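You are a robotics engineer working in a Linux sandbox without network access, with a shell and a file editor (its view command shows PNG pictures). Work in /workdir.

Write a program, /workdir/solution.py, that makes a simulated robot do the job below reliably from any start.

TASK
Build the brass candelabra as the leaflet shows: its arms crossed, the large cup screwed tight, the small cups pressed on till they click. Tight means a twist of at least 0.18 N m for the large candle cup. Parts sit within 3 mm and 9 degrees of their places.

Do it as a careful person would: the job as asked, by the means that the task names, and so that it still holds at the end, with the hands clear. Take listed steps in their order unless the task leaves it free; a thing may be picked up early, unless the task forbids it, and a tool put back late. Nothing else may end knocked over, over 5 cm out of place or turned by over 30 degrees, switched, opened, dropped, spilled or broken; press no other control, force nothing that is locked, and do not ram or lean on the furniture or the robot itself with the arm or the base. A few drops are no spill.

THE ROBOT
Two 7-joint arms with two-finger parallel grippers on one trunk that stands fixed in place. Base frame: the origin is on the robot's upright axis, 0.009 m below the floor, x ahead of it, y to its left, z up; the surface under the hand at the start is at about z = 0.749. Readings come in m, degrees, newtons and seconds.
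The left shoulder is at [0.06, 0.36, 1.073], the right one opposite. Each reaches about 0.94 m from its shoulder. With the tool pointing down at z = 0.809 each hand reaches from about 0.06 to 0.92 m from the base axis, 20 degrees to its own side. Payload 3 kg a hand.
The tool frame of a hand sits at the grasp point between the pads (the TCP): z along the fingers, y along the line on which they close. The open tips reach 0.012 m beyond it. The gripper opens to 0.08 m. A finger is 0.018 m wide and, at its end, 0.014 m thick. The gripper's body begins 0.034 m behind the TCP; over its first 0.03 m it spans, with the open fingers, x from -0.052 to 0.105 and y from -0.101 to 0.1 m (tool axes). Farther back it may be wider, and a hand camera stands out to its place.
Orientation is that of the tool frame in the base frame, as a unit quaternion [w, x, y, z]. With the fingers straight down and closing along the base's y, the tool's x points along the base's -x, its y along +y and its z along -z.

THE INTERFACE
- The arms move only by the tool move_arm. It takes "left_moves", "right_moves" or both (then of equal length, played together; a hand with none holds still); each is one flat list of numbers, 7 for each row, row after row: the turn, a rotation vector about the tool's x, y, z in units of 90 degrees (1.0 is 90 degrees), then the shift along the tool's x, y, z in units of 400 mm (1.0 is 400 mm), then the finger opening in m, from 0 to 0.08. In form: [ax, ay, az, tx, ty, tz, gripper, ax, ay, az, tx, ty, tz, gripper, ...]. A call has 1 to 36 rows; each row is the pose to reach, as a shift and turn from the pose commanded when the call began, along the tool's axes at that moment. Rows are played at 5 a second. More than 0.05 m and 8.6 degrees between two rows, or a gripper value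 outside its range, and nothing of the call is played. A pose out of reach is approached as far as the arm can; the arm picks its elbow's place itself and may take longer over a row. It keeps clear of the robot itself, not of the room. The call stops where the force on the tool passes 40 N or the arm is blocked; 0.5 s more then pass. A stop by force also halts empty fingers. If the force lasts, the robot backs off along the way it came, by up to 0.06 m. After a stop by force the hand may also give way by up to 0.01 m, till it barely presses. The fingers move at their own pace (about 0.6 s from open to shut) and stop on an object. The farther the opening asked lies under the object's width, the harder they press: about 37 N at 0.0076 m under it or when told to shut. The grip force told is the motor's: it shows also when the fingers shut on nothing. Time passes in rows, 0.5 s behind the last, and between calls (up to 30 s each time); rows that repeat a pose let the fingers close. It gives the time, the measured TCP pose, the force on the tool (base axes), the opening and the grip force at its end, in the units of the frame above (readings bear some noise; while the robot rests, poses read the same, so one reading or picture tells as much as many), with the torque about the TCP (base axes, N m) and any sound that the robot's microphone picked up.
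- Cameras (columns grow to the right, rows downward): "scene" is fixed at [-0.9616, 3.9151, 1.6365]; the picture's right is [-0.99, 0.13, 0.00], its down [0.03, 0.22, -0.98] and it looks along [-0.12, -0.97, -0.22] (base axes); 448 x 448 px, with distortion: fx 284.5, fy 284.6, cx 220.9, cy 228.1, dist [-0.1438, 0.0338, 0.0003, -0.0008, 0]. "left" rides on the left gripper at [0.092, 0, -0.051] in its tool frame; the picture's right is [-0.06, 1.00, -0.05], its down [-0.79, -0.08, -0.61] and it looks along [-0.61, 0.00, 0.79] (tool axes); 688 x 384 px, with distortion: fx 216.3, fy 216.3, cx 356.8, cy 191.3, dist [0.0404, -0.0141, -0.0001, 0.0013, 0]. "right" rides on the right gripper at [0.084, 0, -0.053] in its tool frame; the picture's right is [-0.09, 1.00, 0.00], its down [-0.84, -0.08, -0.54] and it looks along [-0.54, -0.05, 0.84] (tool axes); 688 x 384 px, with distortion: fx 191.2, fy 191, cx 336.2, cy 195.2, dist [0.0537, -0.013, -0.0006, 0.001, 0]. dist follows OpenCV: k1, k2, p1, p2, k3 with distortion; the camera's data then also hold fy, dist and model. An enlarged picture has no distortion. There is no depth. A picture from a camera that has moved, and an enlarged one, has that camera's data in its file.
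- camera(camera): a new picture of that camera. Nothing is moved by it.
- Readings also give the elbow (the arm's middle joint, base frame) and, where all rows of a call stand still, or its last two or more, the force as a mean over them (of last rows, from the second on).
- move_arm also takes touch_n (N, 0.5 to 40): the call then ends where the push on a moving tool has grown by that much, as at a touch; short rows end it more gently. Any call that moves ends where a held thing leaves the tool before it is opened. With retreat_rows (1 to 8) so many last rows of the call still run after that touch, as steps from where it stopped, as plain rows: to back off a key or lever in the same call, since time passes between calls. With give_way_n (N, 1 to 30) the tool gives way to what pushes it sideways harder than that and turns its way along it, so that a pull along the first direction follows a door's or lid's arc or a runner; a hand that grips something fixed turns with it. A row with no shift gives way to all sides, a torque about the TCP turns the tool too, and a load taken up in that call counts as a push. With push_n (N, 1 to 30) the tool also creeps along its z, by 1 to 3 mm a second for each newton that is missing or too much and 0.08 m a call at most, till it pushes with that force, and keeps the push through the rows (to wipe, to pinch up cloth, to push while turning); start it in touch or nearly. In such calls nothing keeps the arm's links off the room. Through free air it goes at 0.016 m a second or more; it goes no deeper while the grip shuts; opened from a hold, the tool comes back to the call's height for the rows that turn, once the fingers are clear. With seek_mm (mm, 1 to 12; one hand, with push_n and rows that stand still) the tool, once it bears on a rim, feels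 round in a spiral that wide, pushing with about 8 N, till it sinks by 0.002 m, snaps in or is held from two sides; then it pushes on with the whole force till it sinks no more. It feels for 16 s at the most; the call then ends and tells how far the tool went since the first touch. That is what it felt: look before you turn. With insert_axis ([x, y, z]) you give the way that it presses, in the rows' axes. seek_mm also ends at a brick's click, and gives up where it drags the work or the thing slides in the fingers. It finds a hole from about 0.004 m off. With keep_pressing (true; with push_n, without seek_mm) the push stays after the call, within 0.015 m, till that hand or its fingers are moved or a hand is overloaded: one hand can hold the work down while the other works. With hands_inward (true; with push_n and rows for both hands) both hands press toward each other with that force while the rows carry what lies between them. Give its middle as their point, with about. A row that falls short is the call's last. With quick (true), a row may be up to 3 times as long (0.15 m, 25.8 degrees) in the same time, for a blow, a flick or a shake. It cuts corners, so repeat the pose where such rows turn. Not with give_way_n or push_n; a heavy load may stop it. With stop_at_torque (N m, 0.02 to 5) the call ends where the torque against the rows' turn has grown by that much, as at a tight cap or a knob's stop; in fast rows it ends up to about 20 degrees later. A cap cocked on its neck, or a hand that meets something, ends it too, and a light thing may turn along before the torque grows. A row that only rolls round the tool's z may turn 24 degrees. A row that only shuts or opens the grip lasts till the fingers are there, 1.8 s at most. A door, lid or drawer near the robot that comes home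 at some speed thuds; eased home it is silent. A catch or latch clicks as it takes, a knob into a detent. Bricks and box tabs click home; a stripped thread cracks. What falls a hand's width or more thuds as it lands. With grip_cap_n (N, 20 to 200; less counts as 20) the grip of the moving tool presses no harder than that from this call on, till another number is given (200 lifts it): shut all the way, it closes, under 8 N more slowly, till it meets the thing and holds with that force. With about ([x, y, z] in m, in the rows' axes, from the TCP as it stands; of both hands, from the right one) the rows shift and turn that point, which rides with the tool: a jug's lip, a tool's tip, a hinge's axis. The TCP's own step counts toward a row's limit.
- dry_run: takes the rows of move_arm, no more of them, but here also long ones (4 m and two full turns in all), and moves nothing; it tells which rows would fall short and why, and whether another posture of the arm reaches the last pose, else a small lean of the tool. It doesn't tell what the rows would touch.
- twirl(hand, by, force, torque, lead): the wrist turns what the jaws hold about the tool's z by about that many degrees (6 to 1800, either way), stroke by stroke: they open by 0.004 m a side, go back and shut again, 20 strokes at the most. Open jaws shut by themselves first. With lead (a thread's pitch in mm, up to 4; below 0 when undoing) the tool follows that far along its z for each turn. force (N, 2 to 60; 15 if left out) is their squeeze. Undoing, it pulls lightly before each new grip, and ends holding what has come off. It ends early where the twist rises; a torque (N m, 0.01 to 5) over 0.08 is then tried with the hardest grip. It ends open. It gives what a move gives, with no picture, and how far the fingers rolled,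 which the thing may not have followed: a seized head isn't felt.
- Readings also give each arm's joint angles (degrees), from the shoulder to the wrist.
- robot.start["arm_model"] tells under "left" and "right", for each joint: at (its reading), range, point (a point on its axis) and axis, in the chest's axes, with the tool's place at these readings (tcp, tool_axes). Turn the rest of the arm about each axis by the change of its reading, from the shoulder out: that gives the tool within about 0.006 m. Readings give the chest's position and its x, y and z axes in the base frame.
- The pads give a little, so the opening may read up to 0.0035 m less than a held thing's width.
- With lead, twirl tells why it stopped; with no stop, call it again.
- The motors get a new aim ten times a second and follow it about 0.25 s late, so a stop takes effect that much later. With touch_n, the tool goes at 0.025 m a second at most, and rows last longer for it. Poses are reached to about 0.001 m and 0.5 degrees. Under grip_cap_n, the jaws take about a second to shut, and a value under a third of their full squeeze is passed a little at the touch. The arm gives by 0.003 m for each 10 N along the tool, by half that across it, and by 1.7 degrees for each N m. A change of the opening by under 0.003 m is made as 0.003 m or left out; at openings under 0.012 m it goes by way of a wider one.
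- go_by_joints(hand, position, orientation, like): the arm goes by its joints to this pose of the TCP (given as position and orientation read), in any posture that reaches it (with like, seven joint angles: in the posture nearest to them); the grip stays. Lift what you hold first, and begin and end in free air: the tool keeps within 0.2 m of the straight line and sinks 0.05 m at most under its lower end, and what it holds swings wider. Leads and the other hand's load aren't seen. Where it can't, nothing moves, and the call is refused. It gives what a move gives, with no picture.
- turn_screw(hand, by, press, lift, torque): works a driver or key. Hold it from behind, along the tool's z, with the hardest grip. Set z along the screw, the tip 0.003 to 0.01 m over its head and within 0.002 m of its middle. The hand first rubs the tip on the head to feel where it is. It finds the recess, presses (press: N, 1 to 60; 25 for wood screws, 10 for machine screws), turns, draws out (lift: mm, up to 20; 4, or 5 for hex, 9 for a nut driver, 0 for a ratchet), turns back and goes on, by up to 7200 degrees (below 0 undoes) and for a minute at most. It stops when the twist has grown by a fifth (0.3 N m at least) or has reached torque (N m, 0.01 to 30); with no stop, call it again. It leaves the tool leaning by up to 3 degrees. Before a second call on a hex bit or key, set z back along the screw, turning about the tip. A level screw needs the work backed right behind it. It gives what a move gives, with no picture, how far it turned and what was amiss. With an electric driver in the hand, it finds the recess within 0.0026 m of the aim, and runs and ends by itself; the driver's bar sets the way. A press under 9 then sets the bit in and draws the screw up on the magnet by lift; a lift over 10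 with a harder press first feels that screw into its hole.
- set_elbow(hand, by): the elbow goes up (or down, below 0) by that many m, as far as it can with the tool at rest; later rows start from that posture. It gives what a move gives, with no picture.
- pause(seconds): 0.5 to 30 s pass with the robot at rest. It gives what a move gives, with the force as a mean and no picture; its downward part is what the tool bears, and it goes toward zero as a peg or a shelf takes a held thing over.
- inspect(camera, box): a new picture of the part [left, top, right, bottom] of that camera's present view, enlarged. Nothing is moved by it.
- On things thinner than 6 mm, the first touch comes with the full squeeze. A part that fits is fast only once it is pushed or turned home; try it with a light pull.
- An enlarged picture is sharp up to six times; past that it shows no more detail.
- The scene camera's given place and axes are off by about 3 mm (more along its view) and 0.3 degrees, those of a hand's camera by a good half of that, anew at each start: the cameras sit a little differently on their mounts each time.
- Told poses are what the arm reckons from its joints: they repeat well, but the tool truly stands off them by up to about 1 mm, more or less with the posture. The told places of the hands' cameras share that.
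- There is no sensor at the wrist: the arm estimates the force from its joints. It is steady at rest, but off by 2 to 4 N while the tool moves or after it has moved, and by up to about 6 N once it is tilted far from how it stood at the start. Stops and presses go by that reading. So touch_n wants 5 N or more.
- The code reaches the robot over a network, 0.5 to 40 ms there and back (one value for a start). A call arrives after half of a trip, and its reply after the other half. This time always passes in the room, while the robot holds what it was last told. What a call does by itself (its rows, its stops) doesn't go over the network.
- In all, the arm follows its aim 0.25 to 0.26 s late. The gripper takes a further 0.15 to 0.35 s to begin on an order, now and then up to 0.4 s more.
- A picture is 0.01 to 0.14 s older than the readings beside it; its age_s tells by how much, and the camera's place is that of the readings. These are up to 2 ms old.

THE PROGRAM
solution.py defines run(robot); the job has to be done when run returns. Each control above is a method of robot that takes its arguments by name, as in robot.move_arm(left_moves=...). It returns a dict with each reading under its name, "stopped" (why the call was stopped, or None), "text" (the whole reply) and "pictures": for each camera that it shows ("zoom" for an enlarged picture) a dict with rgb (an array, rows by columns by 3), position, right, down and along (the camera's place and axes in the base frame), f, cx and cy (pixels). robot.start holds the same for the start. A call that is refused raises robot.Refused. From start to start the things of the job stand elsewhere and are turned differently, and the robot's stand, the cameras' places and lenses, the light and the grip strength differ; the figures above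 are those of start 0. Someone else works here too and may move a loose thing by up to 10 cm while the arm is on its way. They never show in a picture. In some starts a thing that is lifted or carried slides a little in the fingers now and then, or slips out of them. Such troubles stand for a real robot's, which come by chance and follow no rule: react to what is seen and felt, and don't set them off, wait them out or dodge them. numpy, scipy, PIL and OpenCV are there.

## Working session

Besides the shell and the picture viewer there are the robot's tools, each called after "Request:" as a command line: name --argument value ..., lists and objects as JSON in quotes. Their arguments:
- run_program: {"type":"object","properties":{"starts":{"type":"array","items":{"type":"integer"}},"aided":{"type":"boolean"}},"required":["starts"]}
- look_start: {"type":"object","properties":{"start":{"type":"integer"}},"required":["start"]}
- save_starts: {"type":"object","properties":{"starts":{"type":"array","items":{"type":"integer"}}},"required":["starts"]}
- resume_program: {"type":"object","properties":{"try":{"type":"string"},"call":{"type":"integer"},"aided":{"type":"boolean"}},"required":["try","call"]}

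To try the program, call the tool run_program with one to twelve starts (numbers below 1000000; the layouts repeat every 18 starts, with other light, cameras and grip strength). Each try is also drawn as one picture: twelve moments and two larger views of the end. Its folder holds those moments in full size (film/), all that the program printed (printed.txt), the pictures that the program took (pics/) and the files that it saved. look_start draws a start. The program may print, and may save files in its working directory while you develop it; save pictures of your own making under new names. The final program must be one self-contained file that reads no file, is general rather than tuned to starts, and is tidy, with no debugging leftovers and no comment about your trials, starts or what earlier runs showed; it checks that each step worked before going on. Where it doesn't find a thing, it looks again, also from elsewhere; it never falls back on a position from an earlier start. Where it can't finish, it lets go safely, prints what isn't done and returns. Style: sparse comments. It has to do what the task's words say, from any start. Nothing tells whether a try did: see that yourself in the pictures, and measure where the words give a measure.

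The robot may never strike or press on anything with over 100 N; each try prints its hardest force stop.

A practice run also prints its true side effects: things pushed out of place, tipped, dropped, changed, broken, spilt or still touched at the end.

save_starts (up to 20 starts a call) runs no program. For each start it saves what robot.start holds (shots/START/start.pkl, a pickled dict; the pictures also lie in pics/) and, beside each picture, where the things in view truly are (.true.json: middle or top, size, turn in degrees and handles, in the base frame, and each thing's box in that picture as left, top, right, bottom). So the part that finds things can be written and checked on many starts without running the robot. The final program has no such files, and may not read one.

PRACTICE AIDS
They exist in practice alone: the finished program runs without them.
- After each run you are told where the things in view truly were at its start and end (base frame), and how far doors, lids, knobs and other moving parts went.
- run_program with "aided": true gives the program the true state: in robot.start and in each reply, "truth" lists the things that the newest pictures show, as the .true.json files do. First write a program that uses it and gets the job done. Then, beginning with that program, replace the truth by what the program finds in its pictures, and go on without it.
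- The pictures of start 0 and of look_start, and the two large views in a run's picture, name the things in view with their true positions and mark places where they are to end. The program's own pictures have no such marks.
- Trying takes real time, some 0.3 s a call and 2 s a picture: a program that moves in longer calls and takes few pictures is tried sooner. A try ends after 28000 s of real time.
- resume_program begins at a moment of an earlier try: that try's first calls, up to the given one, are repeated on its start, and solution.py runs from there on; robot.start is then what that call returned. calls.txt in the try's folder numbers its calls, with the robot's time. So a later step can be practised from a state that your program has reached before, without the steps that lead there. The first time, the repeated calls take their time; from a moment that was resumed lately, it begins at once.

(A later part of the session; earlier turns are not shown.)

```bash
cd /workdir && cat src/e_plans.py
```

```text
# ---------------------------------------------------------------- choosing grasps and places

PAD = 0.003
HOVER, LIFT = 0.09, 0.03
YAWS = range(0, 360, 15)
STRETCHED_YAWS = (*range(-36, 37, 3), *range(144, 217, 3))
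TILTS = (-50, -45, -35, -30, -20, -10, 0, 10, 20, 30, 45, 52, 60, 70)
# Where the pads hold a part, and its width there.
HOLDS = {TALL: (55, 26), BALL: (14, 36), SPOOL: (21, 26), LONG: (11.5, 24), SHORT: (11.5, 24), PAN: (12, 52),
         LARGE: (29, 30), SMALL: (22, 26)}
UPTURNED_HOLDS = {**HOLDS, TALL: (20, 36), PAN: (-4, 22), LARGE: (23, 30), SMALL: (15, 26)}
RIGHTS_ITSELF = {TALL: 12, BALL: 25, SPOOL: 22, LONG: 20, SHORT: 20, PAN: 92, LARGE: 16, SMALL: 16}


@functools.cache
def lowest_tcp(tilt):
    """The least height of the TCP over the table at this tilt."""
    points = np.concatenate([corners(*box) for box in hand_boxes(WIDE)])
    return 0.002 - (points @ attitude(0, tilt).T)[:, 2].min()


def tilt_costs(shape):
    """A slanted hold lets the rod pass the palm, so that the lowest parts need not fall far."""
    if shape in (TALL, BALL):
        return {45: 0, 30: 0.6, 0: 1.8, 10: 2, -10: 2, 20: 2, -20: 2.1, -30: 2.3}
    if shape is SMALL:
        return {0: 0, 10: 1, -10: 1, 20: 2.5, -20: 2.5, 30: 4}
    return {0: 0, 10: 0.4, -10: 0.4, 20: 0.8, -20: 0.9, 30: 1.3, -30: 1.6, 45: 2}


def rest_tilt(body):
    """The tilt at which the body comes to rest if it is let go on the table."""
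    rests = [0] if body.tilt < RIGHTS_ITSELF[body.shape] else RESTS[body.shape]
    return min(rests, key=lambda rest: abs(rest - body.tilt))


def post_under(seat):
    """The rod or peg that a part at this seat is put on, and the height of its top over the seat."""
    if seat.shape is SMALL:
        return Body(SAUCER, seat.on_axis(-CUP_SEAT), seat.R, seat.scale), PEG - CUP_SEAT
    height = STACK[seat.shape]
    return Body(rod_shape(max(height, 150)), seat.on_axis(-height), seat.R, seat.scale), TIP - height


def release_height(seat, load):
    """How far over its seat (mm) the load has to be let go, before the post's top meets the gripper."""
    top = post_under(seat)[1]
    lengths = np.arange(0, top + 2, 2.0)
    gaps = box_distance(load.world(np.outer(lengths, UP)), hand_boxes(WIDE)[:-4]).min(1)
    return top - lengths[(gaps < 0.008).argmax() - 1] if (gaps < 0.008).any() else 0.0


def stretch(hand, spots):
    """The cost of working at spots that are too near to the hand's shoulder, or too far from it."""
    distance = np.linalg.norm((spots - hand.linkage.shoulder)[..., :2], axis=-1)
    return 30 * np.clip(np.abs(distance - 0.57) - 0.13, 0, None)


def is_far(hand, part):
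    return norm((part.p - hand.linkage.shoulder)[:2]) > 0.83


class Grasp:
    """A hold across a part, from end to end of a lying one, or on the saucer at one end of an arm."""

    def __init__(self, hand, part, yaw, tilt, end=0):
        self.hand, self.part, self.yaw, self.tilt = hand, part, yaw, tilt
        height, width = (HOLDS if part.tilt < 135 else UPTURNED_HOLDS)[part.shape]
        self.point, room = (0, 0, height), 0.014
        if end:
            self.point, width, room = (end * ARMS[part.shape], 8, CUP_SEAT), 40, 0.01
        elif part.lying and yaw % 180 == 0:
            self.point, width, room = (0, 5, part.shape.height / 2), part.shape.height, 0.02
        self.width = width * part.scale
        self.opening = min(WIDE, self.width + room)
        self.depth = PAD + np.array([0.008, 0.008, 0]) * (is_far(hand, part) and not part.lying)

    def pose(self, back=0.0):
        R = attitude(heading(self.part.R[:, 0]) + self.yaw, self.tilt)
        p = self.part.world(self.point) - self.depth * R[:, 2]
        return np.r_[p[:2], max(p[2], self.part.lowest + lowest_tcp(self.tilt))] - back * R[:, 2], R

    @property
    def load(self):
        return self.part.seen_from(*self.pose())

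    def fits(self):
        """Tells if the pads get down to the part, and the gripper goes round it."""
        load = self.load
        return (norm(load.world(self.point) - PAD * UP) < 0.017
                and box_distance(load.world(load.shape.skin), hand_boxes(self.opening)).min() > 0.001)


def grasp_families(hand, part, tilt):
    """Lists of grasps; those of one list hold the part alike."""
    if part.lying and part.shape in ARMS:
        families = [[Grasp(hand, part, yaw, tilt, end)] for yaw in (90, 270) for end in (1, -1)]
    elif part.lying:
        families = [[Grasp(hand, part, yaw, tilt)] for yaw in (90, 270, 0, 180)]
    elif part.shape in ARMS:
        families = [[Grasp(hand, part, yaw, tilt) for yaw in (0, 180)]]
    else:
        outward = heading(part.p - hand.linkage.shoulder) - heading(part.R[:, 0])
        yaws = STRETCHED_YAWS if is_far(hand, part) else YAWS
        families = [[Grasp(hand, part, outward + yaw, tilt) for yaw in yaws]]
    return [family for family in families if family[0].fits()]


def cheapest(options):
    return min(options, key=lambda option: option[0], default=(np.inf, None))


def chosen(option, what):
    if not np.isfinite(option[0]):
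        raise NoWay(f"no arm can {what}")
    return option[1]


class Planner:
    """Its choices are pairs of a cost and what was chosen; an infinite cost means that there is no way."""

    def __init__(self, bench, hands):
        self.bench, self.hands, self.poor_spots = bench, hands, []

    def among(self, hand, bodies):
        return self.bench.obstacles(bodies, [other for other in self.hands if other is not hand])

    def obstacles(self, hand, without=None, built=None):
        bodies = self.bench.loose + (built or self.bench.built())
        return self.among(hand, [body for body in bodies if body is not without])

    @staticmethod
    def rate(hand, poses, obstacles, opening, ways_out=()):
        """The cost of each pose, together with those that lie (up, back) from it."""
        costs = np.zeros(len(poses))
        failed = [sum(norm(p - q) < 0.13 and np.trace(R.T @ Q) > 2.9 for q, Q in hand.failures) for p, R in poses]
        for up, back in ((0, 0), *ways_out):
            left = np.flatnonzero(np.isfinite(costs))
            if len(left):
                joints, strain = hand.linkage.inverse([(p + up * UP - back * R[:, 2], R)
                                                       for p, R in (poses[i] for i in left)])
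                gaps = np.zeros(len(left))
                gaps[strain < np.inf] = hand.clearance(joints[strain < np.inf], obstacles, opening)
                tight = np.where(gaps > 0, 2 * np.clip(1 - gaps / 0.02, 0, 1) ** 2, np.inf)
                costs[left] = np.maximum(costs[left], strain + tight)
        return costs + 0.5 * np.array(failed)

    def rate_grasps(self, grasps, obstacles):
        if not grasps:
            return np.zeros(0)
        return self.rate(grasps[0].hand, [grasp.pose() for grasp in grasps], obstacles, grasps[0].opening,
                         ((0, HOVER), (0, HOVER / 2), (LIFT, 0)))

    def best_grasp(self, family, built=None):
        return cheapest(zip(self.rate_grasps(family, self.obstacles(family[0].hand, family[0].part, built)), family))

    def hardship(self, part, built=None):
        """The cost of the best grasp on the part, or 1 if there is an easy one."""
        best = np.inf
        for tilt, hand in itertools.product(tilt_costs(part.shape) if part.tilt < 10 else TILTS, self.hands):
            for family in grasp_families(hand, part, tilt) if best > 1 else ():
                best = min(best, self.best_grasp(family, built)[0])
        return max(best, 1)

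    def in_the_way(self, part):
        """A thing that blocks the way to the part, and points along the lane that the arm needs."""
        bench, options = self.bench, []
        others = [[body] for body in bench.loose if body is not part] + [bench.built()]
        efforts = np.r_[np.full(len(others) - 1, 2), 12]
        for hand in self.hands:
            grasps = [grasp for tilt in TILTS for family in grasp_families(hand, part, tilt) for grasp in family]
            costs = self.rate_grasps(grasps, self.among(hand, []))
            grasps, costs = list(itertools.compress(grasps, costs < np.inf)), costs[costs < np.inf]
            blocks = np.isinf([self.rate_grasps(grasps, self.among(hand, bodies)) for bodies in others])
            for cost, grasp, blocked in zip(costs, grasps, blocks.T):
                if blocked.any():
                    options.append((cost + efforts[blocked].sum(), (grasp, others[blocked.argmax()][0])))
        grasp, blocker = chosen(cheapest(options), f"get at the {part.shape.name}")
        linkage = grasp.hand.linkage
        points, axes = linkage.forward(linkage.inverse([grasp.pose(), grasp.pose(HOVER)])[0])[:2]
        lane = np.r_[linkage.balls(points, axes, grasp.hand.side)[0].reshape(-1, 3), [part.centre]]
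        return blocker, lane[lane[:, 2] < bench.z + 0.1 + blocker.shape.height * blocker.scale]

    def best_mounting(self, hand, tilt, seat, built=None):
        """The tool's axes for putting a part, held at this tilt, on its seat."""
        grasp = Grasp(hand, self.bench.resting(seat.shape, seat.p), 0, tilt)
        load, (_, top) = grasp.load, post_under(seat)
        height = release_height(seat, load)
        frames = [attitude(heading(seat.R[:, 0]) + yaw, tilt) for yaw in ((0, 180) if seat.shape in ARMS else YAWS)]
        built = [body for body in built or self.bench.built() if body.shape is not FOOT and norm(body.p - seat.p) > 1e-6]
        obstacles = self.obstacles(hand, built=built + [self.bench.foot.with_shape(DISC)])
        costs = self.rate(hand, [(seat.on_axis(height) - R @ load.p, R) for R in frames], obstacles, grasp.opening,
                          (((top - height + 15) * seat.scale, 0), (0, 0.06)))
        return cheapest(zip(costs, frames))

    def mountings(self, seat, built=None):
        for (tilt, extra), hand in itertools.product(tilt_costs(seat.shape).items(), self.hands):
            cost, R = self.best_mounting(hand, tilt, seat, built)
            yield extra + cost, (hand, tilt, R)

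    def direct(self, parts, seat):
        """A grasp on one of the parts and the tool's axes at the seat."""
        best = np.inf, None
        for tilt, extra in tilt_costs(seat.shape).items():
            for hand in self.hands if extra < best[0] else ():
                cost, R = self.best_mounting(hand, tilt, seat)
                for part in parts:
                    if part.tilt < 10 and extra + cost < best[0]:
                        more, grasp = cheapest(map(self.best_grasp, grasp_families(hand, part, tilt)))
                        best = cheapest([best, (extra + cost + more, (grasp, R))])
        return best

    def free_spots(self, hand, part, takers, lane=()):
        """A few roomy places for the part, off the lane, that this hand and one of the takers reach well."""
        bench, spots = self.bench, self.bench.cells()[::4, ::4].reshape(-1, 3)
        size = part.shape.radius * part.scale

        def crowding(point, wish):
            return np.clip(wish - np.linalg.norm((spots - point)[:, :2], axis=1), 0, None)

        obstacles = self.among(hand, bench.loose) if part is bench.foot else self.obstacles(hand, part)
        room = obstacles.tree.query(spots + 0.015 * UP)[0] - size
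        if part is bench.foot:
            aloft = spots + 0.18 * UP
            room = np.minimum(room, np.minimum(obstacles.tree.query(aloft)[0], obstacles.room(aloft)) - 0.135)
        costs = (stretch(hand, spots) + np.min([stretch(taker, spots) for taker in takers], 0)
                 + 15 * np.clip(0.1 - room, 0, None)
                 + 25 * crowding(bench.foot.p, 0.21 + size) * (part is not bench.foot) - crowding(part.p, 2) + 2
                 + 60 * np.max([crowding(point, 0.15) for point in lane], 0, initial=0)
                 + 20 * sum(crowding(point, 0.1) for point in self.poor_spots)
                 + 20 * np.clip(0.08 + size - bench.inset(spots), 0, None))
        slack = (part.shape in ARMS) * (size - 0.04)
        costs[(room + slack < 0.025) | (bench.inset(spots) + slack < 0.04 + size)] = np.inf
        for _ in range(5):
            cost, spot = costs.min(), spots[costs.argmin()]
            costs[np.linalg.norm(spots - spot, axis=1) < 0.12] = np.inf
            yield cost, spot

    def best_setting(self, hand, load, spots, obstacles):
        """A pose that sets the load on one of the spots, as nearly upright as can be."""
        def drawback(pose):
            """A part needs room round it and, if it is yet to be stood up, lies best across the arm's reach."""
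            part = load.carried(*pose)
            points = part.world(shape.skin[::3])
            room = min(obstacles.distance(points).min(), self.bench.inset(points).min() - 0.015)
            askew = abs(wrap(heading(part.R[:, 2]) - heading(hand.linkage.shoulder - part.p) + 90, 180))
            awkward = askew / 25 + 20 * max(0, 0.12 - obstacles.distance(part.on_axis(150) + 0.12 * UP))
            return 25 * max(0, 0.06 - room) + (rest_tilt(part) > 0) * awkward if room > 0.012 else np.inf

        shape, best, choices = load.shape, (np.inf, None), []
        for tilt in TILTS:
            body = load.carried(np.zeros(3), attitude(0, tilt))
            rest = rest_tilt(body)
            fall, off = max(0, lowest_tcp(tilt) + body.lowest), abs(body.tilt - rest) / RIGHTS_ITSELF[shape]
            if fall < 0.009 and off < 1:
                cost = 7 * round(rest / 90) + 1.5 * off ** 2 + 200 * fall + abs(tilt) / 200
                choices.append((cost, tilt, fall - body.lowest))
        for (extra, tilt, height), (more, spot) in itertools.product(sorted(choices), spots):
            if extra + more < best[0]:
                frames = [attitude(yaw, tilt) for yaw in YAWS]
                poses = [(spot - R @ load.centre * [1, 1, 0] + height * UP, R) for R in frames]
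                costs = self.rate(hand, poses, obstacles, 0.06, ((0.04, 0), (0, 0.06))) + list(map(drawback, poses))
                best = cheapest([best, *zip(costs + extra + more, poses)])
        return best

    def indirect(self, parts, takers, lane=()):
        """A grasp on one of the parts, and spots for it where one of the takers gets at it."""
        best = np.inf, None
        for part, hand in itertools.product(parts, self.hands):
            spots, obstacles = list(self.free_spots(hand, part, takers, lane)), self.obstacles(hand, part)
            for tilt in sorted(TILTS, key=abs, reverse=part.tilt > 10):
                for family in grasp_families(hand, part, tilt) if spots[0][0] + 0.2 < best[0] else ():
                    cost, grasp = self.best_grasp(family)
                    if cost + spots[0][0] < best[0]:
                        cost += self.best_setting(hand, grasp.load, spots, obstacles)[0]
                        best = cheapest([best, (cost, (grasp, spots))])
        return best

    def dragging(self, points, holds, part=None):
        """A hand, its pose at one of the holds, and a shift that slides the thing with these points into the open."""
        def drawback(shift):
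            way = points + np.multiply.outer((0.3, 0.6, 1), shift)[:, None]
            jostled = np.mean((others.distance(way) < 0.008) | (bench.inset(way) < 0.03))
            end = way[-1].mean(0)
            return 30 * (jostled + max(0, 0.15 - others.tree.query(end + 0.07 * UP)[0])) + stretch(hand, end)

        bench, options = self.bench, []
        for hand, hold in itertools.product(self.hands, holds):
            others, outward = self.obstacles(hand, part), heading(hold - hand.linkage.shoulder)
            everything = Obstacles(np.r_[others.points, points], bench.z, others.wall)
            shifts = sorted([*ring(0.06, 0.002, 12), *ring(0.11, 0.002, 12)], key=drawback)[:4]
            for rise, tilt in itertools.product((0, 0.012, 0.024), (0, -20, 20, -30, 35, 50)):
                place = np.r_[hold[:2], max(hold[2], bench.z + lowest_tcp(tilt)) + rise]
                frames = np.array([attitude(outward + yaw, tilt) for yaw in YAWS])
                costs = self.rate(hand, [(place, R) for R in frames], everything, WIDE, ((0, HOVER), (0, HOVER / 2)))
                best = costs.argsort()[:min(4, np.isfinite(costs).sum())]
                for shift in shifts if len(best) else ():
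                    more = np.max([self.rate(hand, [(place + share * shift, R) for R in frames[best]], others, 0.05)
                                   for share in (0.3, 0.6, 1)], 0)
                    options += [(cost + drawback(shift) + 150 * rise + abs(tilt) / 40, (hand, place, R, shift))
                                for cost, R in zip(costs[best] + more, frames[best])]
        return cheapest(options)

    def part_dragging(self, part):
        holds = [part.world((end * ARMS[part.shape], 0, 26)) for end in (1, -1)] if part.shape in ARMS else []
        return self.dragging(part.world(part.shape.skin), holds + [part.centre], part)

    def foot_move(self, lane):
        """A hand, its axes and the spot to which it can carry the foot."""
        bench, options = self.bench, []
        (hold, width), frames = bench.handle(), [attitude(yaw) for yaw in YAWS]
        for hand, other in (self.hands, self.hands[::-1]):
            obstacles = self.among(hand, bench.loose)
            gripping = self.rate(hand, [(hold, R) for R in frames],
                                 self.among(hand, [body for body in bench.built() if body.shape is SMALL]), width + 0.02)
            for extra, spot in self.free_spots(hand, bench.foot, [other], lane):
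                costs = sum(self.rate(hand, [(p, R) for R in frames], obstacles, width, [(self.rise_to(spot), 0)])
                            for p in np.linspace(hold, hold + spot - bench.foot.p, 4))
                options += [(extra + cost, (hand, R, spot)) for cost, R in zip(gripping + costs, frames)]
        return cheapest(options)

    def rise_to(self, spot):
        """How high the foot has to be lifted on its way to the spot."""
        bench = self.bench
        way = cKDTree(np.linspace(bench.foot.p, spot, 20)[2:, :2])
        skins = [part.world(part.shape.skin) for part in bench.loose]
        tops = [skin[:, 2].max() for skin in skins if way.query(skin[:, :2])[0].min() < 66 * bench.scale]
        return max(tops, default=bench.z) - bench.z + 0.016

    def turning(self, seat):
        """A hand and its axes for screwing the large cup, with the wrist in the middle of its range."""
        options = []
        for hand in self.hands:
            R = attitude(heading(seat.p - hand.linkage.shoulder) + hand.side * hand.linkage.limits[:, 6].mean())
            poses = [(seat.on_axis(35), turn_z(yaw) @ R) for yaw in (0, -35, 35, -70, 70)]
            options.append((self.rate(hand, poses, self.obstacles(hand), 0.06, [(0.04, 0)]).max(), (hand, R)))
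        return cheapest(options)

    def takers(self, seat):
        options = list(self.mountings(seat))
        return {hand for cost, (hand, _, _) in options if cost <= cheapest(options)[0] + 1}

    def seats(self):
        """Where the parts belong, in the foot's frame and the leaflet's order; the long arm points the handier way."""
        bench, layouts = self.bench, []
        for yaw in (0, 90):
            stack = {shape: Body(shape, height * bench.scale * UP, turn_z(yaw + 90 * (shape is SHORT)), bench.scale)
                     for shape, height in STACK.items()}
            cups = [Body(SMALL, stack[arm].world((end * ARMS[arm], 0, CUP_SEAT)), stack[arm].R, bench.scale)
                    for arm in (SHORT, LONG) for end in (1, -1)]
            built, cost = [bench.on_foot(seat) for seat in stack.values()], 0
            for seat in map(bench.on_foot, cups):
                cost += min(8, cheapest(self.mountings(seat, built))[0])
            layouts.append((cost, [*stack.values(), *cups]))
        return cheapest(layouts)[1]

    def viewpoint(self, hand, point, distance, yaw=None, tilt=0):
        """A pose from which the hand sees the point, near the yaw and tilt that are wished."""
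        angles = list(itertools.product(YAWS, (-25, -12, 0, 15, 30)))
        poses = [(point - distance * R[:, 2], R) for R in itertools.starmap(attitude, angles)]
        wishes = [abs(t - tilt) / 15 + (0 if yaw is None else abs(wrap(y - yaw)) / 25) for y, t in angles]
        return cheapest(zip(self.rate(hand, poses, self.obstacles(hand), WIDE) + wishes, poses))

    def sightings(self, hand, post, R):
        """Two places near the post from which the camera sees it past the load."""
        tip, obstacles, options = post.on_axis(post.shape.height), self.obstacles(hand), []
        shifts = np.concatenate([ring(radius, gap, 10) for radius in (0.025, 0.045) for gap in (0.016, 0.035)])
        places = tip + shifts - R @ hand.load.p
        joints, strain = hand.linkage.inverse([(p, R) for p in places])
        usable = (strain < np.inf) & (hand.clearance(joints, obstacles, hand.opening, hand.load) > 0.004)
        for p, shift in zip(places[usable], shifts[usable]):
            camera = hand.lens.carried(p, R)
            hidden = grow(camera.outline(hand.load.carried(p, R), camera.fingers((p, R), hand.opening)), 3)
            pixels = camera.project(post.world(post.shape.skin))
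            seen = camera.shows(pixels, 8) & (sample(hidden, pixels) == 0)
            options.append((5 * norm(shift) - 2 * seen.mean(), p, unit(camera.p - tip)))
        pairs = itertools.combinations(options, 2)
        return cheapest((a[0] + b[0] - 4 * min(norm(a[2] - b[2]), 0.5), (a[1], b[1])) for a, b in pairs)
```

```bash
cd /workdir && cat src/f_scout.py
```

```text
# ---------------------------------------------------------------- looking round

LOOKOUTS = (((0.58, 0.38), (0.58, 0.1)), ((0.45, 0.22), (0.63, 0.25), (0.5, -0.08), (0.6, 0.55)))
# Yaw, tilt and distance of the hand.
FOOT_VIEWS = ((0, 10, 0.24), (0, 30, 0.05), (0, -25, 0.05), (90, 0, 0.1), (-30, 0, 0.04), (-150, 15, 0.05))


class Scout:
    """Finds the things on the table."""

    def __init__(self, bench, hands, planner):
        self.bench, self.hands, self.planner = bench, hands, planner
        self.mat_tones, self.doubts = {}, []

    def travel(self, hand, p, R):
        for other in self.hands:
            if other is not hand and norm(other.p - other.park[0]) > 0.02:
                other.travel(*other.park, self.planner.obstacles(other))
        hand.travel(p, R, self.planner.obstacles(hand))

    def view(self, hand, point, distance, yaw, tilt):
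        self.travel(hand, *chosen(self.planner.viewpoint(hand, point, distance, yaw, tilt), "get a close look"))

    def on_mat(self, hand, shot):
        cells = self.bench.cells()[::2, ::2].reshape(-1, 3)
        self.mat_tones.setdefault(hand, shot.tell_from_mat(cells[self.bench.inset(cells) > 0], self.mat_tones.get(hand)))
        return shot

    def lookouts(self, places, hands):
        for hand, (x, y) in itertools.product(hands, places):
            with contextlib.suppress(NoWay):
                self.travel(hand, np.array([x, hand.side * y, self.bench.z + 0.455]), attitude(0, 25))
                if hand.grip < WIDE:
                    hand.set_grip(WIDE)
                yield hand

    def find_foot(self):
        """The foot's disc, roughly, and the pictures that were taken of the table."""
        bench, shots = self.bench, []
        for places in LOOKOUTS:
            shots += [self.on_mat(hand, hand.photo()) for hand in self.lookouts(places, self.hands)]
            disc = fit_size(shots, Body(DISC, bench.find_disc(shots), np.eye(3), bench.scale), 20)
            dbg('disc', disc.p, disc.scale, disc.score)  #D
            if disc.score > GOOD_FIT:
                return disc, shots
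        raise Trouble("the foot is not to be seen")

    def study_foot(self, hand):
        """Measures the foot from all sides, and with it how the hand's camera sits."""
        bench, foot, views = self.bench, self.bench.foot, []
        outward, hand.eye_error = heading(foot.p - hand.linkage.shoulder), np.zeros(6)
        for yaw, tilt, distance in FOOT_VIEWS:
            self.view(hand, foot.on_axis(TIP), distance, outward + hand.side * yaw, tilt)
            views.append((hand.zoom(foot.world(DISC.hull), 0.012), hand.zoom(foot.world(rod_shape(165).hull), 0.014)))
        bench.foot, hand.eye_error = calibrate(foot, *zip(*views))
        dbg('foot', hand.name, bench.foot.p, heading(bench.foot.R[:, 0]), bench.foot.scale * 1e3, hand.eye_error * [1e3, 1e3, 1e3, 1, 1, 1])  #D
        return bench.foot

    def study_arm(self, hand):
        """Measures where the candelabra stands by its long arm."""
        arm, shots = next(body for body in self.bench.built() if body.shape is LONG), []
        for yaw in (-40, 40):
            self.view(hand, self.bench.foot.on_axis(TIP), 0.08, heading(arm.p - hand.linkage.shoulder) + yaw, 15)
            shots.append(hand.zoom(arm.world(ring(arm.shape.radius, HUB, 12)), 0.01))
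        found = best_fit(locate(shots, arm.moved(spin=yaw * UP), (2, 2, 0), (0, 0, 3), 8) for yaw in range(-90, 90, 5))
        dbg('arm', found.p, found.score, heading(found.R[:, 0]))  #D
        if found.score < GOOD_FIT:
            raise Trouble("the candelabra is not to be made out")
        self.bench.foot = self.bench.foot.seen_from(arm.p, arm.R).carried(found.p, found.R)

    def get_bearings(self):
        bench = self.bench
        disc, shots = self.find_foot()
        if bench.foot is None:
            bench.foot, bench.z = disc.with_shape(FOOT), disc.p[2]
            bench.map_out(shots)
        bench.foot = bench.foot.moved((disc.p - bench.foot.p) * [1, 1, 0])
        if any(body.shape is LONG for body in bench.fitted):
            self.study_arm(min(self.hands, key=lambda hand: norm(hand.linkage.shoulder - disc.p)))
            return
        first, second = map(self.study_foot, self.hands[::-1])
        if norm((first.p - second.p)[:2]) > 0.005:
            raise Trouble("the hands see the foot in different places")
        spin = wrap(heading(first.R[:, 0]) - heading(second.R[:, 0]), 90) / 2
        bench.foot = second.moved((first.p - second.p) / 2, spin * UP, (first.scale / second.scale - 1) / 2)
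        bench.z, bench.scale = bench.foot.p[2], bench.foot.scale

    def look(self, hand):
        """Brings the list of loose parts up to date with what the hand sees from where it is."""
        bench, shot = self.bench, self.on_mat(hand, hand.photo())
        unhidden = shot.behind(*bench.built())
        dbg('  gone', [p.shape.name for p in bench.loose if bench.is_gone(unhidden, p)]) if any(bench.is_gone(unhidden, p) for p in bench.loose) else 0  #D
        bench.loose = [part for part in bench.loose if not bench.is_gone(unhidden, part)]
        for outline in bench.strangers(shot, bench.built() + bench.loose)[:14]:
            close = self.on_mat(hand, hand.zoom(outline, 0.02))
            found = bench.recognise(close, outline, bench.built() + bench.loose)
            dbg('  see', outline.mean(0), [(f.shape.name, round(f.tilt), round(f.score, 2)) for f in found[:2]])  #D
            if found and found[0].score > max([GOOD_FIT] + [other.score + 0.06 for other in found[1:]]):
                bench.loose.append(found[0])
            else:
                self.doubts.append(outline[::1 + len(outline) // 300])

    def puzzles(self):
        """The thickest spots and the outlines of things that could not be made out, the most often seen first."""
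        known = self.bench.obstacles(self.bench.loose, self.hands)
        spots = np.array([outline[cKDTree(outline).query_ball_point(outline, 0.016, return_length=True).argmax()]
                          for outline in self.doubts]).reshape(-1, 3)
        near = np.linalg.norm(spots[:, None] - spots, axis=-1) < 0.025
        left = known.distance(spots) > 0.012
        while left.any():
            group = np.flatnonzero(near[((near & left).sum(1) * left).argmax()] & left)
            left[group] = False
            yield np.median(spots[group], 0), [self.doubts[i] for i in group]

    def visit(self, spot, distance, yaw, tilt):
        """Gives the hand that best gets this view of the spot, if there is one, once it is there."""
        views = {hand: self.planner.viewpoint(hand, spot, distance, yaw, tilt) for hand in self.hands}
        hand = min(views, key=lambda hand: views[hand][0])
        with contextlib.suppress(NoWay):
            self.travel(hand, *chosen(views[hand], "get a close look"))
            yield hand

    def look_closer(self, visited):
        for spot, _ in list(self.puzzles())[:5]:
            if all(norm(spot - place) > 0.03 for place in visited):
                visited.append(spot)
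                yield from self.visit(spot, 0.2, heading(self.bench.foot.p - spot), 15)

    def round_the_foot(self):
        for yaw in range(0, 360, 60):
            yield from self.visit(self.bench.foot.p - 0.1 * turn_z(yaw)[:, 0], 0.17, yaw, -12)

    def survey(self, wanted):
        """Looks round, from more and more places, till all of the wanted shapes are found."""
        bench, self.doubts, visited = self.bench, [], []
        hands = sorted(self.hands, key=lambda hand: -norm(hand.p - hand.park[0]))
        for tour in (*(self.lookouts(places[::-1], hands) for places in LOOKOUTS), self.round_the_foot()):
            bench.loose = [part for part in bench.loose if len(bench.all_of(part.shape)) <= wanted.count(part.shape)]
            stations = itertools.chain(tour, self.look_closer(visited))
            while not bench.holds(wanted) and (hand := next(stations, None)):
                self.look(hand)
```

```bash
cd /workdir && cat src/g_work.py; cat rec.py devtail.py sab2.py
```

```text
# ---------------------------------------------------------------- handling parts

# Sideways offsets (m) at which a hole is tried; the error is largest along the camera's view.
TRIALS = 0.0007 * np.array(sorted(itertools.product(range(-4, 5), range(-2, 3), [0]),
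                                  key=lambda offset: np.hypot(offset[0], 1.7 * offset[1]))[:25])
# Twists in N m. The wrist's readings are rough, so they have to pass TIGHT by far or several times.
SNUG, TIGHT, PITCH = 0.15, 0.26, 1.25


def study_load(hand):
    """Measures how the load sits in the fingers."""
    tool, load, best = (hand.p, hand.R), hand.load, None
    shot = hand.zoom(load.carried(*tool).world(load.shape.hull[np.abs(load.shape.hull[:, 0]) < 60]), 0.01)
    for pivot, slide in itertools.product((0, 12, -12, 25, -25), (0, 0.006, 0.012)):
        guess = load.moved(-slide * UP @ tool[1], (0, pivot, 0), pivot=PAD * UP).carried(*tool)
        found = locate([shot], guess, (2, 0.7, 2), (1, 4, load.shape in ARMS), 5, tool[0], tool[1])
        best = found if best is None or found.score > best.score + 0.03 else best
        if best.score > 0.58:
            break
    new = best.seen_from(*tool)  #D
    dbg('   load', (new.centre - load.centre) * 1e3, turn_vector(new.R @ load.R.T), best.score, slide, pivot)  #D
    if best.score > 0.35:
        hand.load = best.seen_from(*tool)


def lower(hand, heights, touch=6):
    """Takes the hand straight down through these heights (m, the first is its own), till it touches something."""
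    for first in range(1, len(heights), 36):
        drops = np.outer(heights[first:first + 36] - heights[first - 1], UP)
        if hand.play(np.c_[np.zeros_like(drops), drops @ hand.R / 0.4], touch_n=touch)["stopped"]:
            return


def thread_on(hand, seat):
    """Lowers the load over its rod or peg, feeling round where it catches."""
    load, top, scale, keyed = hand.load, post_under(seat)[1], seat.scale, seat.shape in ARMS
    held = load.carried(hand.p, hand.R)
    if held.tilt > 14:
        raise Trouble(f"the {seat.shape.name} has turned in the fingers")
    spin = keyed * wrap(heading(seat.R[:, 0]) - heading(held.R[:, 0]), 180)
    R = turn_z(spin) @ turn(np.degrees(np.cross(held.R[:, 2], UP))) @ hand.R
    if seat.shape in (LARGE, SMALL):
        goal, enough, catches = top - 9, top - 4, [top, top - 9]
    else:
        goal = max(release_height(seat, load), 1)
        catches = [top, top - TIP + SHOULDER, 0]
        enough = max(goal + 2.5, catches[1] - 7)
    across, start = np.array([np.cross(R[:, 1], UP), R[:, 1], UP]), top + 3
    for count, offset in enumerate(TRIALS @ across):
        frame = turn_z(keyed * (0, 2.5, -2.5)[count % 3]) @ R
        base, heights = seat.p + offset - frame @ load.p, [start]
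        hand.settle(base + start * scale * UP, frame)
        while heights[-1] > goal:
            careful = any(-3 < heights[-1] - catch < 6 for catch in catches)
            heights.append(max(goal, heights[-1] - (1.5 if careful else 5)))
        lower(hand, scale * np.array(heights), 9)
        height = (hand.p - base)[2] / scale
        dbg('   thread', count, 'height', height, 'top', top, 'goal', goal, (hand.p - base)[:2] * 1e3, hand.reading("contact_force"))  #D
        if height < enough:
            return
        start = min(top, height) + 3
        hand.move(hand.p + (start - height) * scale * UP)
    hand.move(hand.p + (top + 20 - start) * scale * UP, step=0.005)
    raise Trouble(f"the {seat.shape.name} does not go on")


def press_home(hand):
    """Presses a small cup down, harder and harder, till it clicks."""
    down = unit(-UP @ hand.R * [0.5, 0.5, 1]).tolist()
    for force in (14, 19, 23, 27, 30, 30):
        if not hand.link.clicked:
            hand.play(np.zeros((5, 6)), push_n=force, insert_axis=down)
            dbg('   press', force, hand.p, hand.reading("contact_force"))  #D


def twist_home(hand, R):
    """Turns the large cup bit by bit, bearing down so that the foot stays put; tells if it has come tight."""
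    hand.move(hand.p, turn_z(45) @ R)
    hand.set_grip(0)
    hand.move(hand.p - 0.002 * UP, step=0.001)
    excess = 0.0
    for _ in range(12):
        hand.play([(0, 0, angle / 90, 0, 0, 0) for angle in (0, 4, 8)], push_n=10)
        excess += max(0.0, hand.reading("wrist_torque")[2] - TIGHT)
        dbg('  twist', hand.reading("wrist_torque")[2], hand.p, hand.reading("gripper_force"))  #D
        if excess > TIGHT:
            return True
    return False


def screw_tight(hand, seat, R):
    """Screws the large cup, which stands on its thread, down on the pan and tight."""
    shot = hand.zoom(seat.world(LARGE.hull), 0.012)
    found = best_fit(locate([shot], seat.moved(rise * UP), (1, 1, 2), (2, 2, 0), 5) for rise in (0, 0.005))
    dbg('cup', (found.p - seat.p) * 1e3, found.tilt, found.score)  #D
    if found.score < GOOD_FIT:
        raise Upset("the large cup is not where it was")
    hand.reach_in(found.on_axis(32), R, 0.05)
    hand.settle(found.on_axis(32), R)
    for _ in range(8):
        reply = hand.act("twirl", hand=hand.name, by=900, torque=SNUG, lead=PITCH)
        dbg('twirl', (hand.p - seat.on_axis(32)) * 1e3, reply["fingers rolled"], reply["stopped"])  #D
        if reply["stopped"] and (hand.p - seat.on_axis(32))[2] < 0.0035:
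            if twist_home(hand, R):
                return
            break
        if reply["fingers rolled"] < 20:
            hand.act("twirl", hand=hand.name, by=-180, force=60, lead=-PITCH)
            hand.set_grip(0.045)
        hand.move(hand.p, R)
    raise Upset("the large cup did not come tight")


# ---------------------------------------------------------------- building

PATIENCE = 14


class Builder:
    def __init__(self, robot):
        self.link, self.bench = Link(robot), Bench()
        self.hands = [Hand(name, self.link) for name in HANDS]
        self.planner = Planner(self.bench, self.hands)
        self.scout = Scout(self.bench, self.hands, self.planner)
        self.travel, self.seats = self.scout.travel, []
        self.foot_known, self.clearings_left, self.fast = False, 0, True
        self.missed, self.dragged = [], []

    def missing(self):
        return [*STACK, *[SMALL] * 4][len(self.bench.fitted):]

    def pick(self, grasp):
        bench, hand, shape = self.bench, grasp.hand, grasp.part.shape
        dbg('pick', shape.name, hand.name, grasp.part.centre, round(grasp.part.tilt), 'yaw', grasp.yaw, 'tilt', grasp.tilt)  #D
        self.missed.append(grasp.part)
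        hand.set_grip(grasp.opening)
        self.travel(hand, *grasp.pose(HOVER))
        self.scout.look(hand)
        held = grasp.load.world(shape.skin)
        near = min(0.02 - held[np.abs(held[:, 0]) < 0.02, 2].min(), 0.05)
        for back, reach in ((near, 9), (0.0, 4)):
            if grasp.part not in bench.loose:
                raise Trouble(f"the {shape.name} is no longer where it was")
            bench.loose.remove(grasp.part)
            shot = hand.zoom(grasp.part.world(shape.hull), 0.001 * reach + 0.003)
            old = grasp.part  #D
            grasp.part = best_fit(locate_loose([shot], grasp.part, share * reach, 1.2) for share in (0.5, 1))
            dbg('   fit', (grasp.part.p - old.p) * 1e3, grasp.part.score, (grasp.part.lowest - bench.z) * 1e3)  #D
            if grasp.part.score < GOOD_FIT:
                raise Trouble(f"the {shape.name} is not as it seemed")
            bench.loose.append(grasp.part)
            hand.reach_in(*grasp.pose(back), HOVER - back)
        hand.set_grip(0)
        bench.loose.remove(grasp.part)
        dbg('   grip', hand.opening, grasp.width, (hand.p - grasp.pose()[0]) * 1e3)  #D
        if not -0.008 < hand.opening - grasp.width < 0.003:
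            hand.set_grip(grasp.opening)
            raise Trouble(f"the fingers missed the {shape.name}")
        load, self.missed = grasp.part.seen_from(hand.p, hand.R), []
        hand.load, hand.way_out = load.moved((0, -load.world(grasp.point)[1], 0)), 0.0
        hand.move(hand.p + LIFT * UP, step=0.008)

    def set_down(self, hand, spots):
        """Sets the load on the best of the spots, upright if it can."""
        bench, shape = self.bench, hand.load.shape
        for _ in range(3):
            option = self.planner.best_setting(hand, hand.load, spots, self.planner.obstacles(hand))
            p, R = chosen(option, f"set the {shape.name} down")
            if norm(p + 0.04 * UP - hand.p) < 0.015 and np.trace(R.T @ hand.R) > 2.99:
                break
            self.travel(hand, p + 0.04 * UP, R)
            study_load(hand)
        rest = bench.z - hand.load.carried(np.zeros(3), R).lowest
        floor = max(rest - 0.003, bench.z + lowest_tcp(round(np.degrees(np.arcsin(R[2, 0])))) - 0.001)
        lower(hand, np.r_[np.linspace(hand.p[2], floor + 0.008, 9), floor + np.linspace(0.007, 0, 8)])
        dbg('   set', round(np.degrees(np.arcsin(R[2, 0]))), (hand.p[2] - rest) * 1e3, hand.load.carried(hand.p, hand.R).tilt, hand.reading("contact_force"))  #D
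        body = hand.load.carried(hand.p, hand.R)
        tilt = rest_tilt(body)
        yaw = heading(body.R[:, 2]) + 90 if tilt else heading(body.R[:, 0])
        bench.loose.append(bench.resting(shape, body.centre if tilt else body.p, yaw, tilt))
        if tilt:
            self.planner.poor_spots.append(body.centre)
        hand.let_go()

    def move_foot(self, lane):
        """Carries the foot, with what is on it, out of the lane."""
        bench = self.bench
        hand, R, spot = chosen(self.planner.foot_move(lane), "move the foot")
        (hold, width), shift, rise = bench.handle(), spot - bench.foot.p, self.planner.rise_to(spot)
        dbg('MOVE FOOT', hand.name, spot, rise)  #D
        hand.set_grip(width + 0.02)
        self.travel(hand, hold + 0.05 * UP, R)
        self.foot_known = False
        hand.reach_in(hold, R, 0.05)
        hand.set_grip(0)
        for p in (hold + rise * UP, hold + rise * UP + shift):
            if hand.opening < 0.003 or hand.move(p, step=0.01)["stopped"]:
                break
            dbg('   carry', (hand.p - hold) * 1e3, hand.opening, hand.reading("contact_force"))  #D
        if hand.opening > 0.003:
            lower(hand, np.arange(hand.p[2], hold[2] - 0.009, -0.002), 10)
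        bench.foot = bench.foot.moved((hand.p - hold) * [1, 1, 0])
        hand.let_go()

    def drag(self, option):
        """Slides a thing over the table as planned; tells if there was a plan."""
        if not np.isfinite(option[0]):
            return False
        hand, p, R, shift = option[1]
        dbg('DRAG', hand.name, option[0], p, shift, round(np.degrees(np.arcsin(R[2, 0]))))  #D
        self.dragged.append(p)
        hand.set_grip(WIDE)
        self.travel(hand, p - HOVER * R[:, 2], R)
        self.bench.loose = [part for part in self.bench.loose if not part.comes_near(p, 0.02)]
        hand.reach_in(p, R, HOVER)
        hand.set_grip(0)
        hand.move(p + shift, R, 0.005, touch_n=12)
        dbg('   dragged', (hand.p - p) * 1e3, hand.opening)  #D
        hand.withdraw()
        return True

    def may_drag(self, spot):
        return sum(norm((spot - place)[:2]) < 0.03 for place in self.dragged) < 3

    def shift(self, parts, seat):
        """Moves one of the parts to an open place, upright if it can; or else the thing that is in its way."""
        option = self.planner.indirect(parts, self.planner.takers(seat))
        if not np.isfinite(option[0]):
            if any(self.may_drag(part.centre) and self.drag(self.planner.part_dragging(part)) for part in parts):
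                return
            blocker, lane = self.planner.in_the_way(parts[0])
            if blocker not in self.bench.loose:
                self.move_foot(lane)
                return
            option = self.planner.indirect([blocker], self.hands, lane)
        grasp, spots = chosen(option, f"get at the {seat.shape.name}")
        dbg('shift', option[0])  #D
        self.pick(grasp)
        self.set_down(grasp.hand, spots)

    def make_room(self):
        """Moves a part that is hard to get at, or will be once the candelabra has grown; tells if there was one."""
        bench = self.bench
        self.scout.survey(self.missing())
        seats = list(map(bench.on_foot, self.seats))
        for count, seat in enumerate(seats):
            for part in bench.all_of(seat.shape) if count <= len(STACK) else ():
                later = self.planner.hardship(part, [bench.foot, *seats[:count]])
                if later > 1.5 and not later < self.planner.hardship(part) + 0.5:
                    self.shift([part], seat)
                    return True
        return False

    def sight(self, hand, seat, R):
        """The seat, as the loaded hand sees it from two places close by."""
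        (post, _), shots = post_under(seat), []
        places = chosen(self.planner.sightings(hand, post, R), f"see the {post.shape.name} past its load")
        self.travel(hand, places[0], R)
        for p in places:
            hand.settle(p, R, 0.005)
            shots.append(hand.zoom(post.world(post.shape.hull), 0.012))
        study_load(hand)
        shots = [shot.behind(hand.load.carried(*shot.tool)) for shot in shots]
        axis = self.bench.foot.p
        guesses = [post.moved(spin=spin * UP, pivot=axis) for spin in ((0, -6, 6) if seat.shape is SMALL else [0])]
        found = best_fit(locate(shots, guess, (reach / 3, reach / 3, 1), reach=reach)
                         for guess in guesses for reach in (3, 8))
        dbg('   sight', (found.p - post.p) * 1e3, found.score)  #D
        if found.score < GOOD_FIT or min(norm(found.p - guess.p) for guess in guesses) > 0.008:
            raise Upset(f"the {post.shape.name} is not where it was")
        return seat.moved(found.p - post.p)

    def check_seated(self, hand, seat, within=0.003, sides=(0, 70, -70)):
        """The part as it is seen on its seat, if need be from other sides."""
        for yaw in (None, *sides):
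            if yaw is not None:
                self.scout.view(hand, seat.centre, 0.13, heading(seat.p - hand.linkage.shoulder) + yaw, -12)
            shot = hand.zoom(seat.world(seat.shape.hull), 0.008)
            if seat.shape not in (LARGE, SMALL):
                top = STACK[seat.shape] + (HUB if seat.shape in ARMS else seat.shape.height)
                shot = shot.behind(self.bench.foot.with_shape(rod_shape(top)))
            found = locate([shot], seat, (0.6, 0.6, 2.5), (1, 1, 2.5 * (seat.shape in ARMS)), 6)
            dbg('   seen', (found.centre - seat.centre) * 1e3, turn_vector(found.R @ seat.R.T), found.score)  #D
            if found.score > GOOD_FIT and norm(found.centre - seat.centre) < within:
                return found
        raise Trouble(f"the {seat.shape.name} does not sit in its place")

    def mount(self):
        """One step toward having the next part in its place."""
        bench, place = self.bench, self.seats[len(self.bench.fitted)]
        seat = bench.on_foot(place)
        self.scout.survey(self.missing())
        for spot, outlines in () if bench.holds(self.missing()) else self.scout.puzzles():
            if len(outlines) > 1 and self.may_drag(spot) and self.drag(self.planner.dragging(outlines[-1], [spot])):
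                return
        parts = bench.all_of(seat.shape)
        if not parts:
            raise Trouble(f"no {seat.shape.name} is to be found")
        cost, plan = self.planner.direct(parts, seat)
        dbg('MOUNT', seat.shape.name, cost)  #D
        if not np.isfinite(cost):
            self.shift(parts, seat)
            return
        grasp, R = plan
        self.pick(grasp)
        hand, seat, self.link.clicked = grasp.hand, self.sight(grasp.hand, seat, R), False
        # A part that slips away now may well land in its place.
        with contextlib.suppress(Slip):
            thread_on(hand, seat)
            if seat.shape is SMALL:
                press_home(hand)
            hand.let_go()
        hand.withdraw()
        bench.fitted.append(place)
        try:
            found = self.check_seated(hand, seat.moved(0.004 * UP * (seat.shape is LARGE)), 0.005)
        except Trouble:
            bench.fitted.pop()
            raise
        bench.fitted[-1] = place.moved((found.p - bench.on_foot(place).p) * [1, 1, 0] @ bench.foot.R)
        self.fast = seat.shape is not LARGE and (seat.shape is not SMALL or self.link.clicked)

    def press_again(self, seat):
        """Takes a new hold of a small cup that has not clicked, and presses it."""
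        hand, tilt, R = chosen(cheapest(self.planner.mountings(seat)), "press the small cup")
        grasp = Grasp(hand, seat, heading(R[:, 1]) - 90 - heading(seat.R[:, 0]), tilt)
        hand.set_grip(grasp.opening)
        self.travel(hand, *grasp.pose(0.05))
        grasp.part = seat.moved(self.check_seated(hand, seat, 0.006, sides=()).centre - seat.centre)
        hand.reach_in(*grasp.pose(), 0.05)
        hand.set_grip(0)
        press_home(hand)
        if not self.link.clicked:
            hand.move(hand.p - 0.002 * UP, step=0.0005)
        hand.let_go()
        if not self.link.clicked:
            raise Trouble("a small cup does not click")

    def tighten(self, seat):
        hand, R = chosen(self.planner.turning(seat), "turn the large cup")
        hand.set_grip(0.05)
        self.travel(hand, seat.on_axis(70), R)
        screw_tight(hand, seat, R)
        hand.withdraw()
        self.scout.study_arm(hand)
        self.check_seated(hand, self.bench.built()[-1])

    def free_hands(self):
        for hand in self.hands:
            hand.withdraw()
            if hand.load is not None:
                part = hand.load.carried(hand.p, hand.R)
                self.set_down(hand, list(self.planner.free_spots(hand, part, [hand])))

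    def step(self):
        self.free_hands()
        if not self.foot_known:
            self.scout.get_bearings()
            self.foot_known = True
            if LONG in self.missing():
                self.seats, self.clearings_left = self.planner.seats(), 8
        elif len(self.missed) > 1 and norm(self.missed[-1].centre - self.missed[-2].centre) < 0.02:
            part, self.missed = self.missed[-1], []
            self.drag(self.planner.part_dragging(part))
        elif self.clearings_left:
            self.clearings_left -= 1
            self.clearings_left *= self.make_room()
        elif not self.fast:
            cup = self.bench.built()[-1]
            (self.tighten if cup.shape is LARGE else self.press_again)(cup)
            self.fast = True
        else:
            self.mount()

    def build(self):
        for hand in self.hands:
            hand.move(np.r_[hand.p[:2], max(hand.p[2], self.bench.z + 0.39)], step=0.04)
            hand.swing(hand.park_joints)
        steps, reason = collections.Counter(), "it took too many steps"
        while self.missing() or not self.fast:
            stage = len(self.bench.fitted), self.fast, self.clearings_left > 0
            steps[stage] += 1
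            if steps[stage] > PATIENCE:
                raise Trouble(reason)
            try:
                self.step()
            except Trouble as trouble:
                reason = str(trouble)
                dbg('TROUBLE', reason)  #D
                self.foot_known &= not isinstance(trouble, Upset)
                for hand in self.hands:
                    hand.failures.append(hand.aim)

    def finish(self):
        """Leaves both hands empty and clear of the work."""
        with contextlib.suppress(Trouble):
            self.free_hands()
        for hand in self.hands:
            with contextlib.suppress(Trouble):
                if hand.load is not None:
                    lower(hand, np.arange(hand.p[2], self.bench.z, -0.003))
                    hand.let_go()
                hand.travel(*hand.park, self.planner.obstacles(hand))


def run(robot):
    builder = Builder(robot)
    try:
        builder.build()
    except Trouble as trouble:
        left = [] if builder.fast else [f"fasten the {builder.bench.fitted[-1].shape.name}"]
        left += [f"fit the {shape.name}" for shape in builder.missing()]
        print(f"Stopped, as {trouble}. Not done: {', '.join(left)}.")
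    finally:
        builder.finish()

import pickle as _pk, time as _tm
class _Rec:
    def __init__(s,r):
        s.tag=None; s.r=r; s.start=r.start; s.Refused=r.Refused; s.log=[('start',{},s.strip(r.start))]; s.tag=None
    def strip(s,d):
        d=dict(d); d['pictures']={k:{a:b for a,b in v.items() if a!='rgb'} for k,v in d.get('pictures',{}).items()}; d['tag']=getattr(s,'tag',None); return d
    def __getattr__(s,n):
        def f(**kw):
            try: r=getattr(s.r,n)(**kw)
            except s.Refused as e: s.log.append((n,kw,{'refused':str(e)})); raise
            s.log.append((n,kw,s.strip(r))); return r
        return f
    def save(s): _pk.dump(s.log,open('log.pkl','wb'))
KIND={'foot':FOOT,'tall':TALL,'ball':BALL,'long':LONG,'spool':SPOOL,'short c':SHORT,'pan':PAN,'large':LARGE,'small':SMALL}
def body_of(t,S):
    ks=[k for k in KIND if k in t['name']]
    if not ks: return None
    sh=KIND[ks[0]]; R=turn_z(t['yaw'])@turn_x(t['tilt'])
    return Body(sh,np.array(t['centre'])-R[:,2]*sh.height/2*S,R,S)

import traceback as _tb
np.set_printoptions(precision=4,suppress=True,linewidth=200)
_ROB=[None]; _OUT=[]
def _f(a):
    if isinstance(a,np.ndarray) and a.ndim==0: a=float(a)
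    if isinstance(a,(float,np.floating)): return '%.4g'%a
    if isinstance(a,np.ndarray): return '['+' '.join('%.4f'%v if np.abs(a).max()<1.5 and np.abs(a).max()>0.7 and len(a)==3 and a[2]>0.7 else '%.2f'%v for v in a)+']'
    return str(a)
def dbg(*a):
    t=[l[2]['time'] for l in _ROB[0].log[-20:] if 'time' in l[2]]
    _OUT.append('%d %.0f '%(len(_ROB[0].log)-1,t[-1] if t else 0)+' '.join(map(_f,a)))
_run=run
def run(robot):
    robot=_ROB[0]=_Rec(robot); t=_tm.process_time()
    try: _run(robot)
    except Exception: _OUT.append(_tb.format_exc()); print('CRASH',_OUT[-1][-300:])
    finally:
        for i,(n,kw,r) in enumerate(robot.log):
            odd=[l[:110] for l in r.get('text','').split('\n') if any(w in l for w in('heard','leant','slid','slip','left the'))]+([r['refused']] if 'refused' in r else [])
            if odd: _OUT.append(f'{i} {n} {odd}')
        open('dbg.txt','w').write('\n'.join(_OUT)+'\ncpu %.0f\n'%(_tm.process_time()-t)); robot.save()
        print([l.split()[0]+' '+' '.join(l.split()[2:]).replace('TROUBLE ','').replace('the ','').replace(' out of fingers','')[:36] for l in _OUT if 'TROUBLE' in l or 'DRAG' in l or 'MOVE FOOT' in l][:14])

# dev only: let parts fall on the way, to exercise the recovery
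import random as _rnd
_S=dict(left=8,at=None); _pick=Builder.pick; _travel=Hand.travel
def _p(self,g):
    _pick(self,g)
    sh=g.part.shape; _S['B']=self
    if _S['left'] and _S.get(sh,0)<1+(sh is SMALL) and _rnd.random()<(0.7 if sh in ARMS or sh is PAN else 0.25 if sh is SMALL else 0.4): _S['at']=_rnd.uniform(0.4,0.95); _S['left']-=1; _S[sh]=_S.get(sh,0)+1
def _t(self,p,R,ob):
    if _S['at'] is None or self.load is None: return _travel(self,p,R,ob)
    way=self.route(p,R,ob); s=np.r_[0,np.cumsum(sweep(np.diff(way,axis=0)))]; at=_S['at']*s[-1]; _S['at']=None
    way=np.r_[way[s<at],[[np.interp(at,s,c) for c in way.T]]]
    stops = np.concatenate([np.linspace(a, b, int(np.abs(b - a)[:6].max() / 45) + 2)[1:] for a, b in zip(way, way[1:])])
    for joints in stops: self.swing(joints)
    if self.load.shape is PAN and _rnd.random()<0.5:
        B=_S['B']; poses=[(s+0.12*UP,attitude(y,88)) for _,s in B.planner.free_spots(self,self.load.carried(self.p,self.R),[self]) for y in YAWS]
        _travel(self,*chosen(cheapest(zip(B.planner.rate(self,poses,ob,0.08),poses)),'sab'),ob)
    load,self.load=self.load,None; dbg('SABOTAGE',load.shape.name,self.p); self.set_grip(self.opening+0.006); self.act('pause',seconds=0.5); self.load=load; self.set_grip(0)
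    _travel(self,p,R,ob)
Builder.pick=_p; Hand.travel=_t
```

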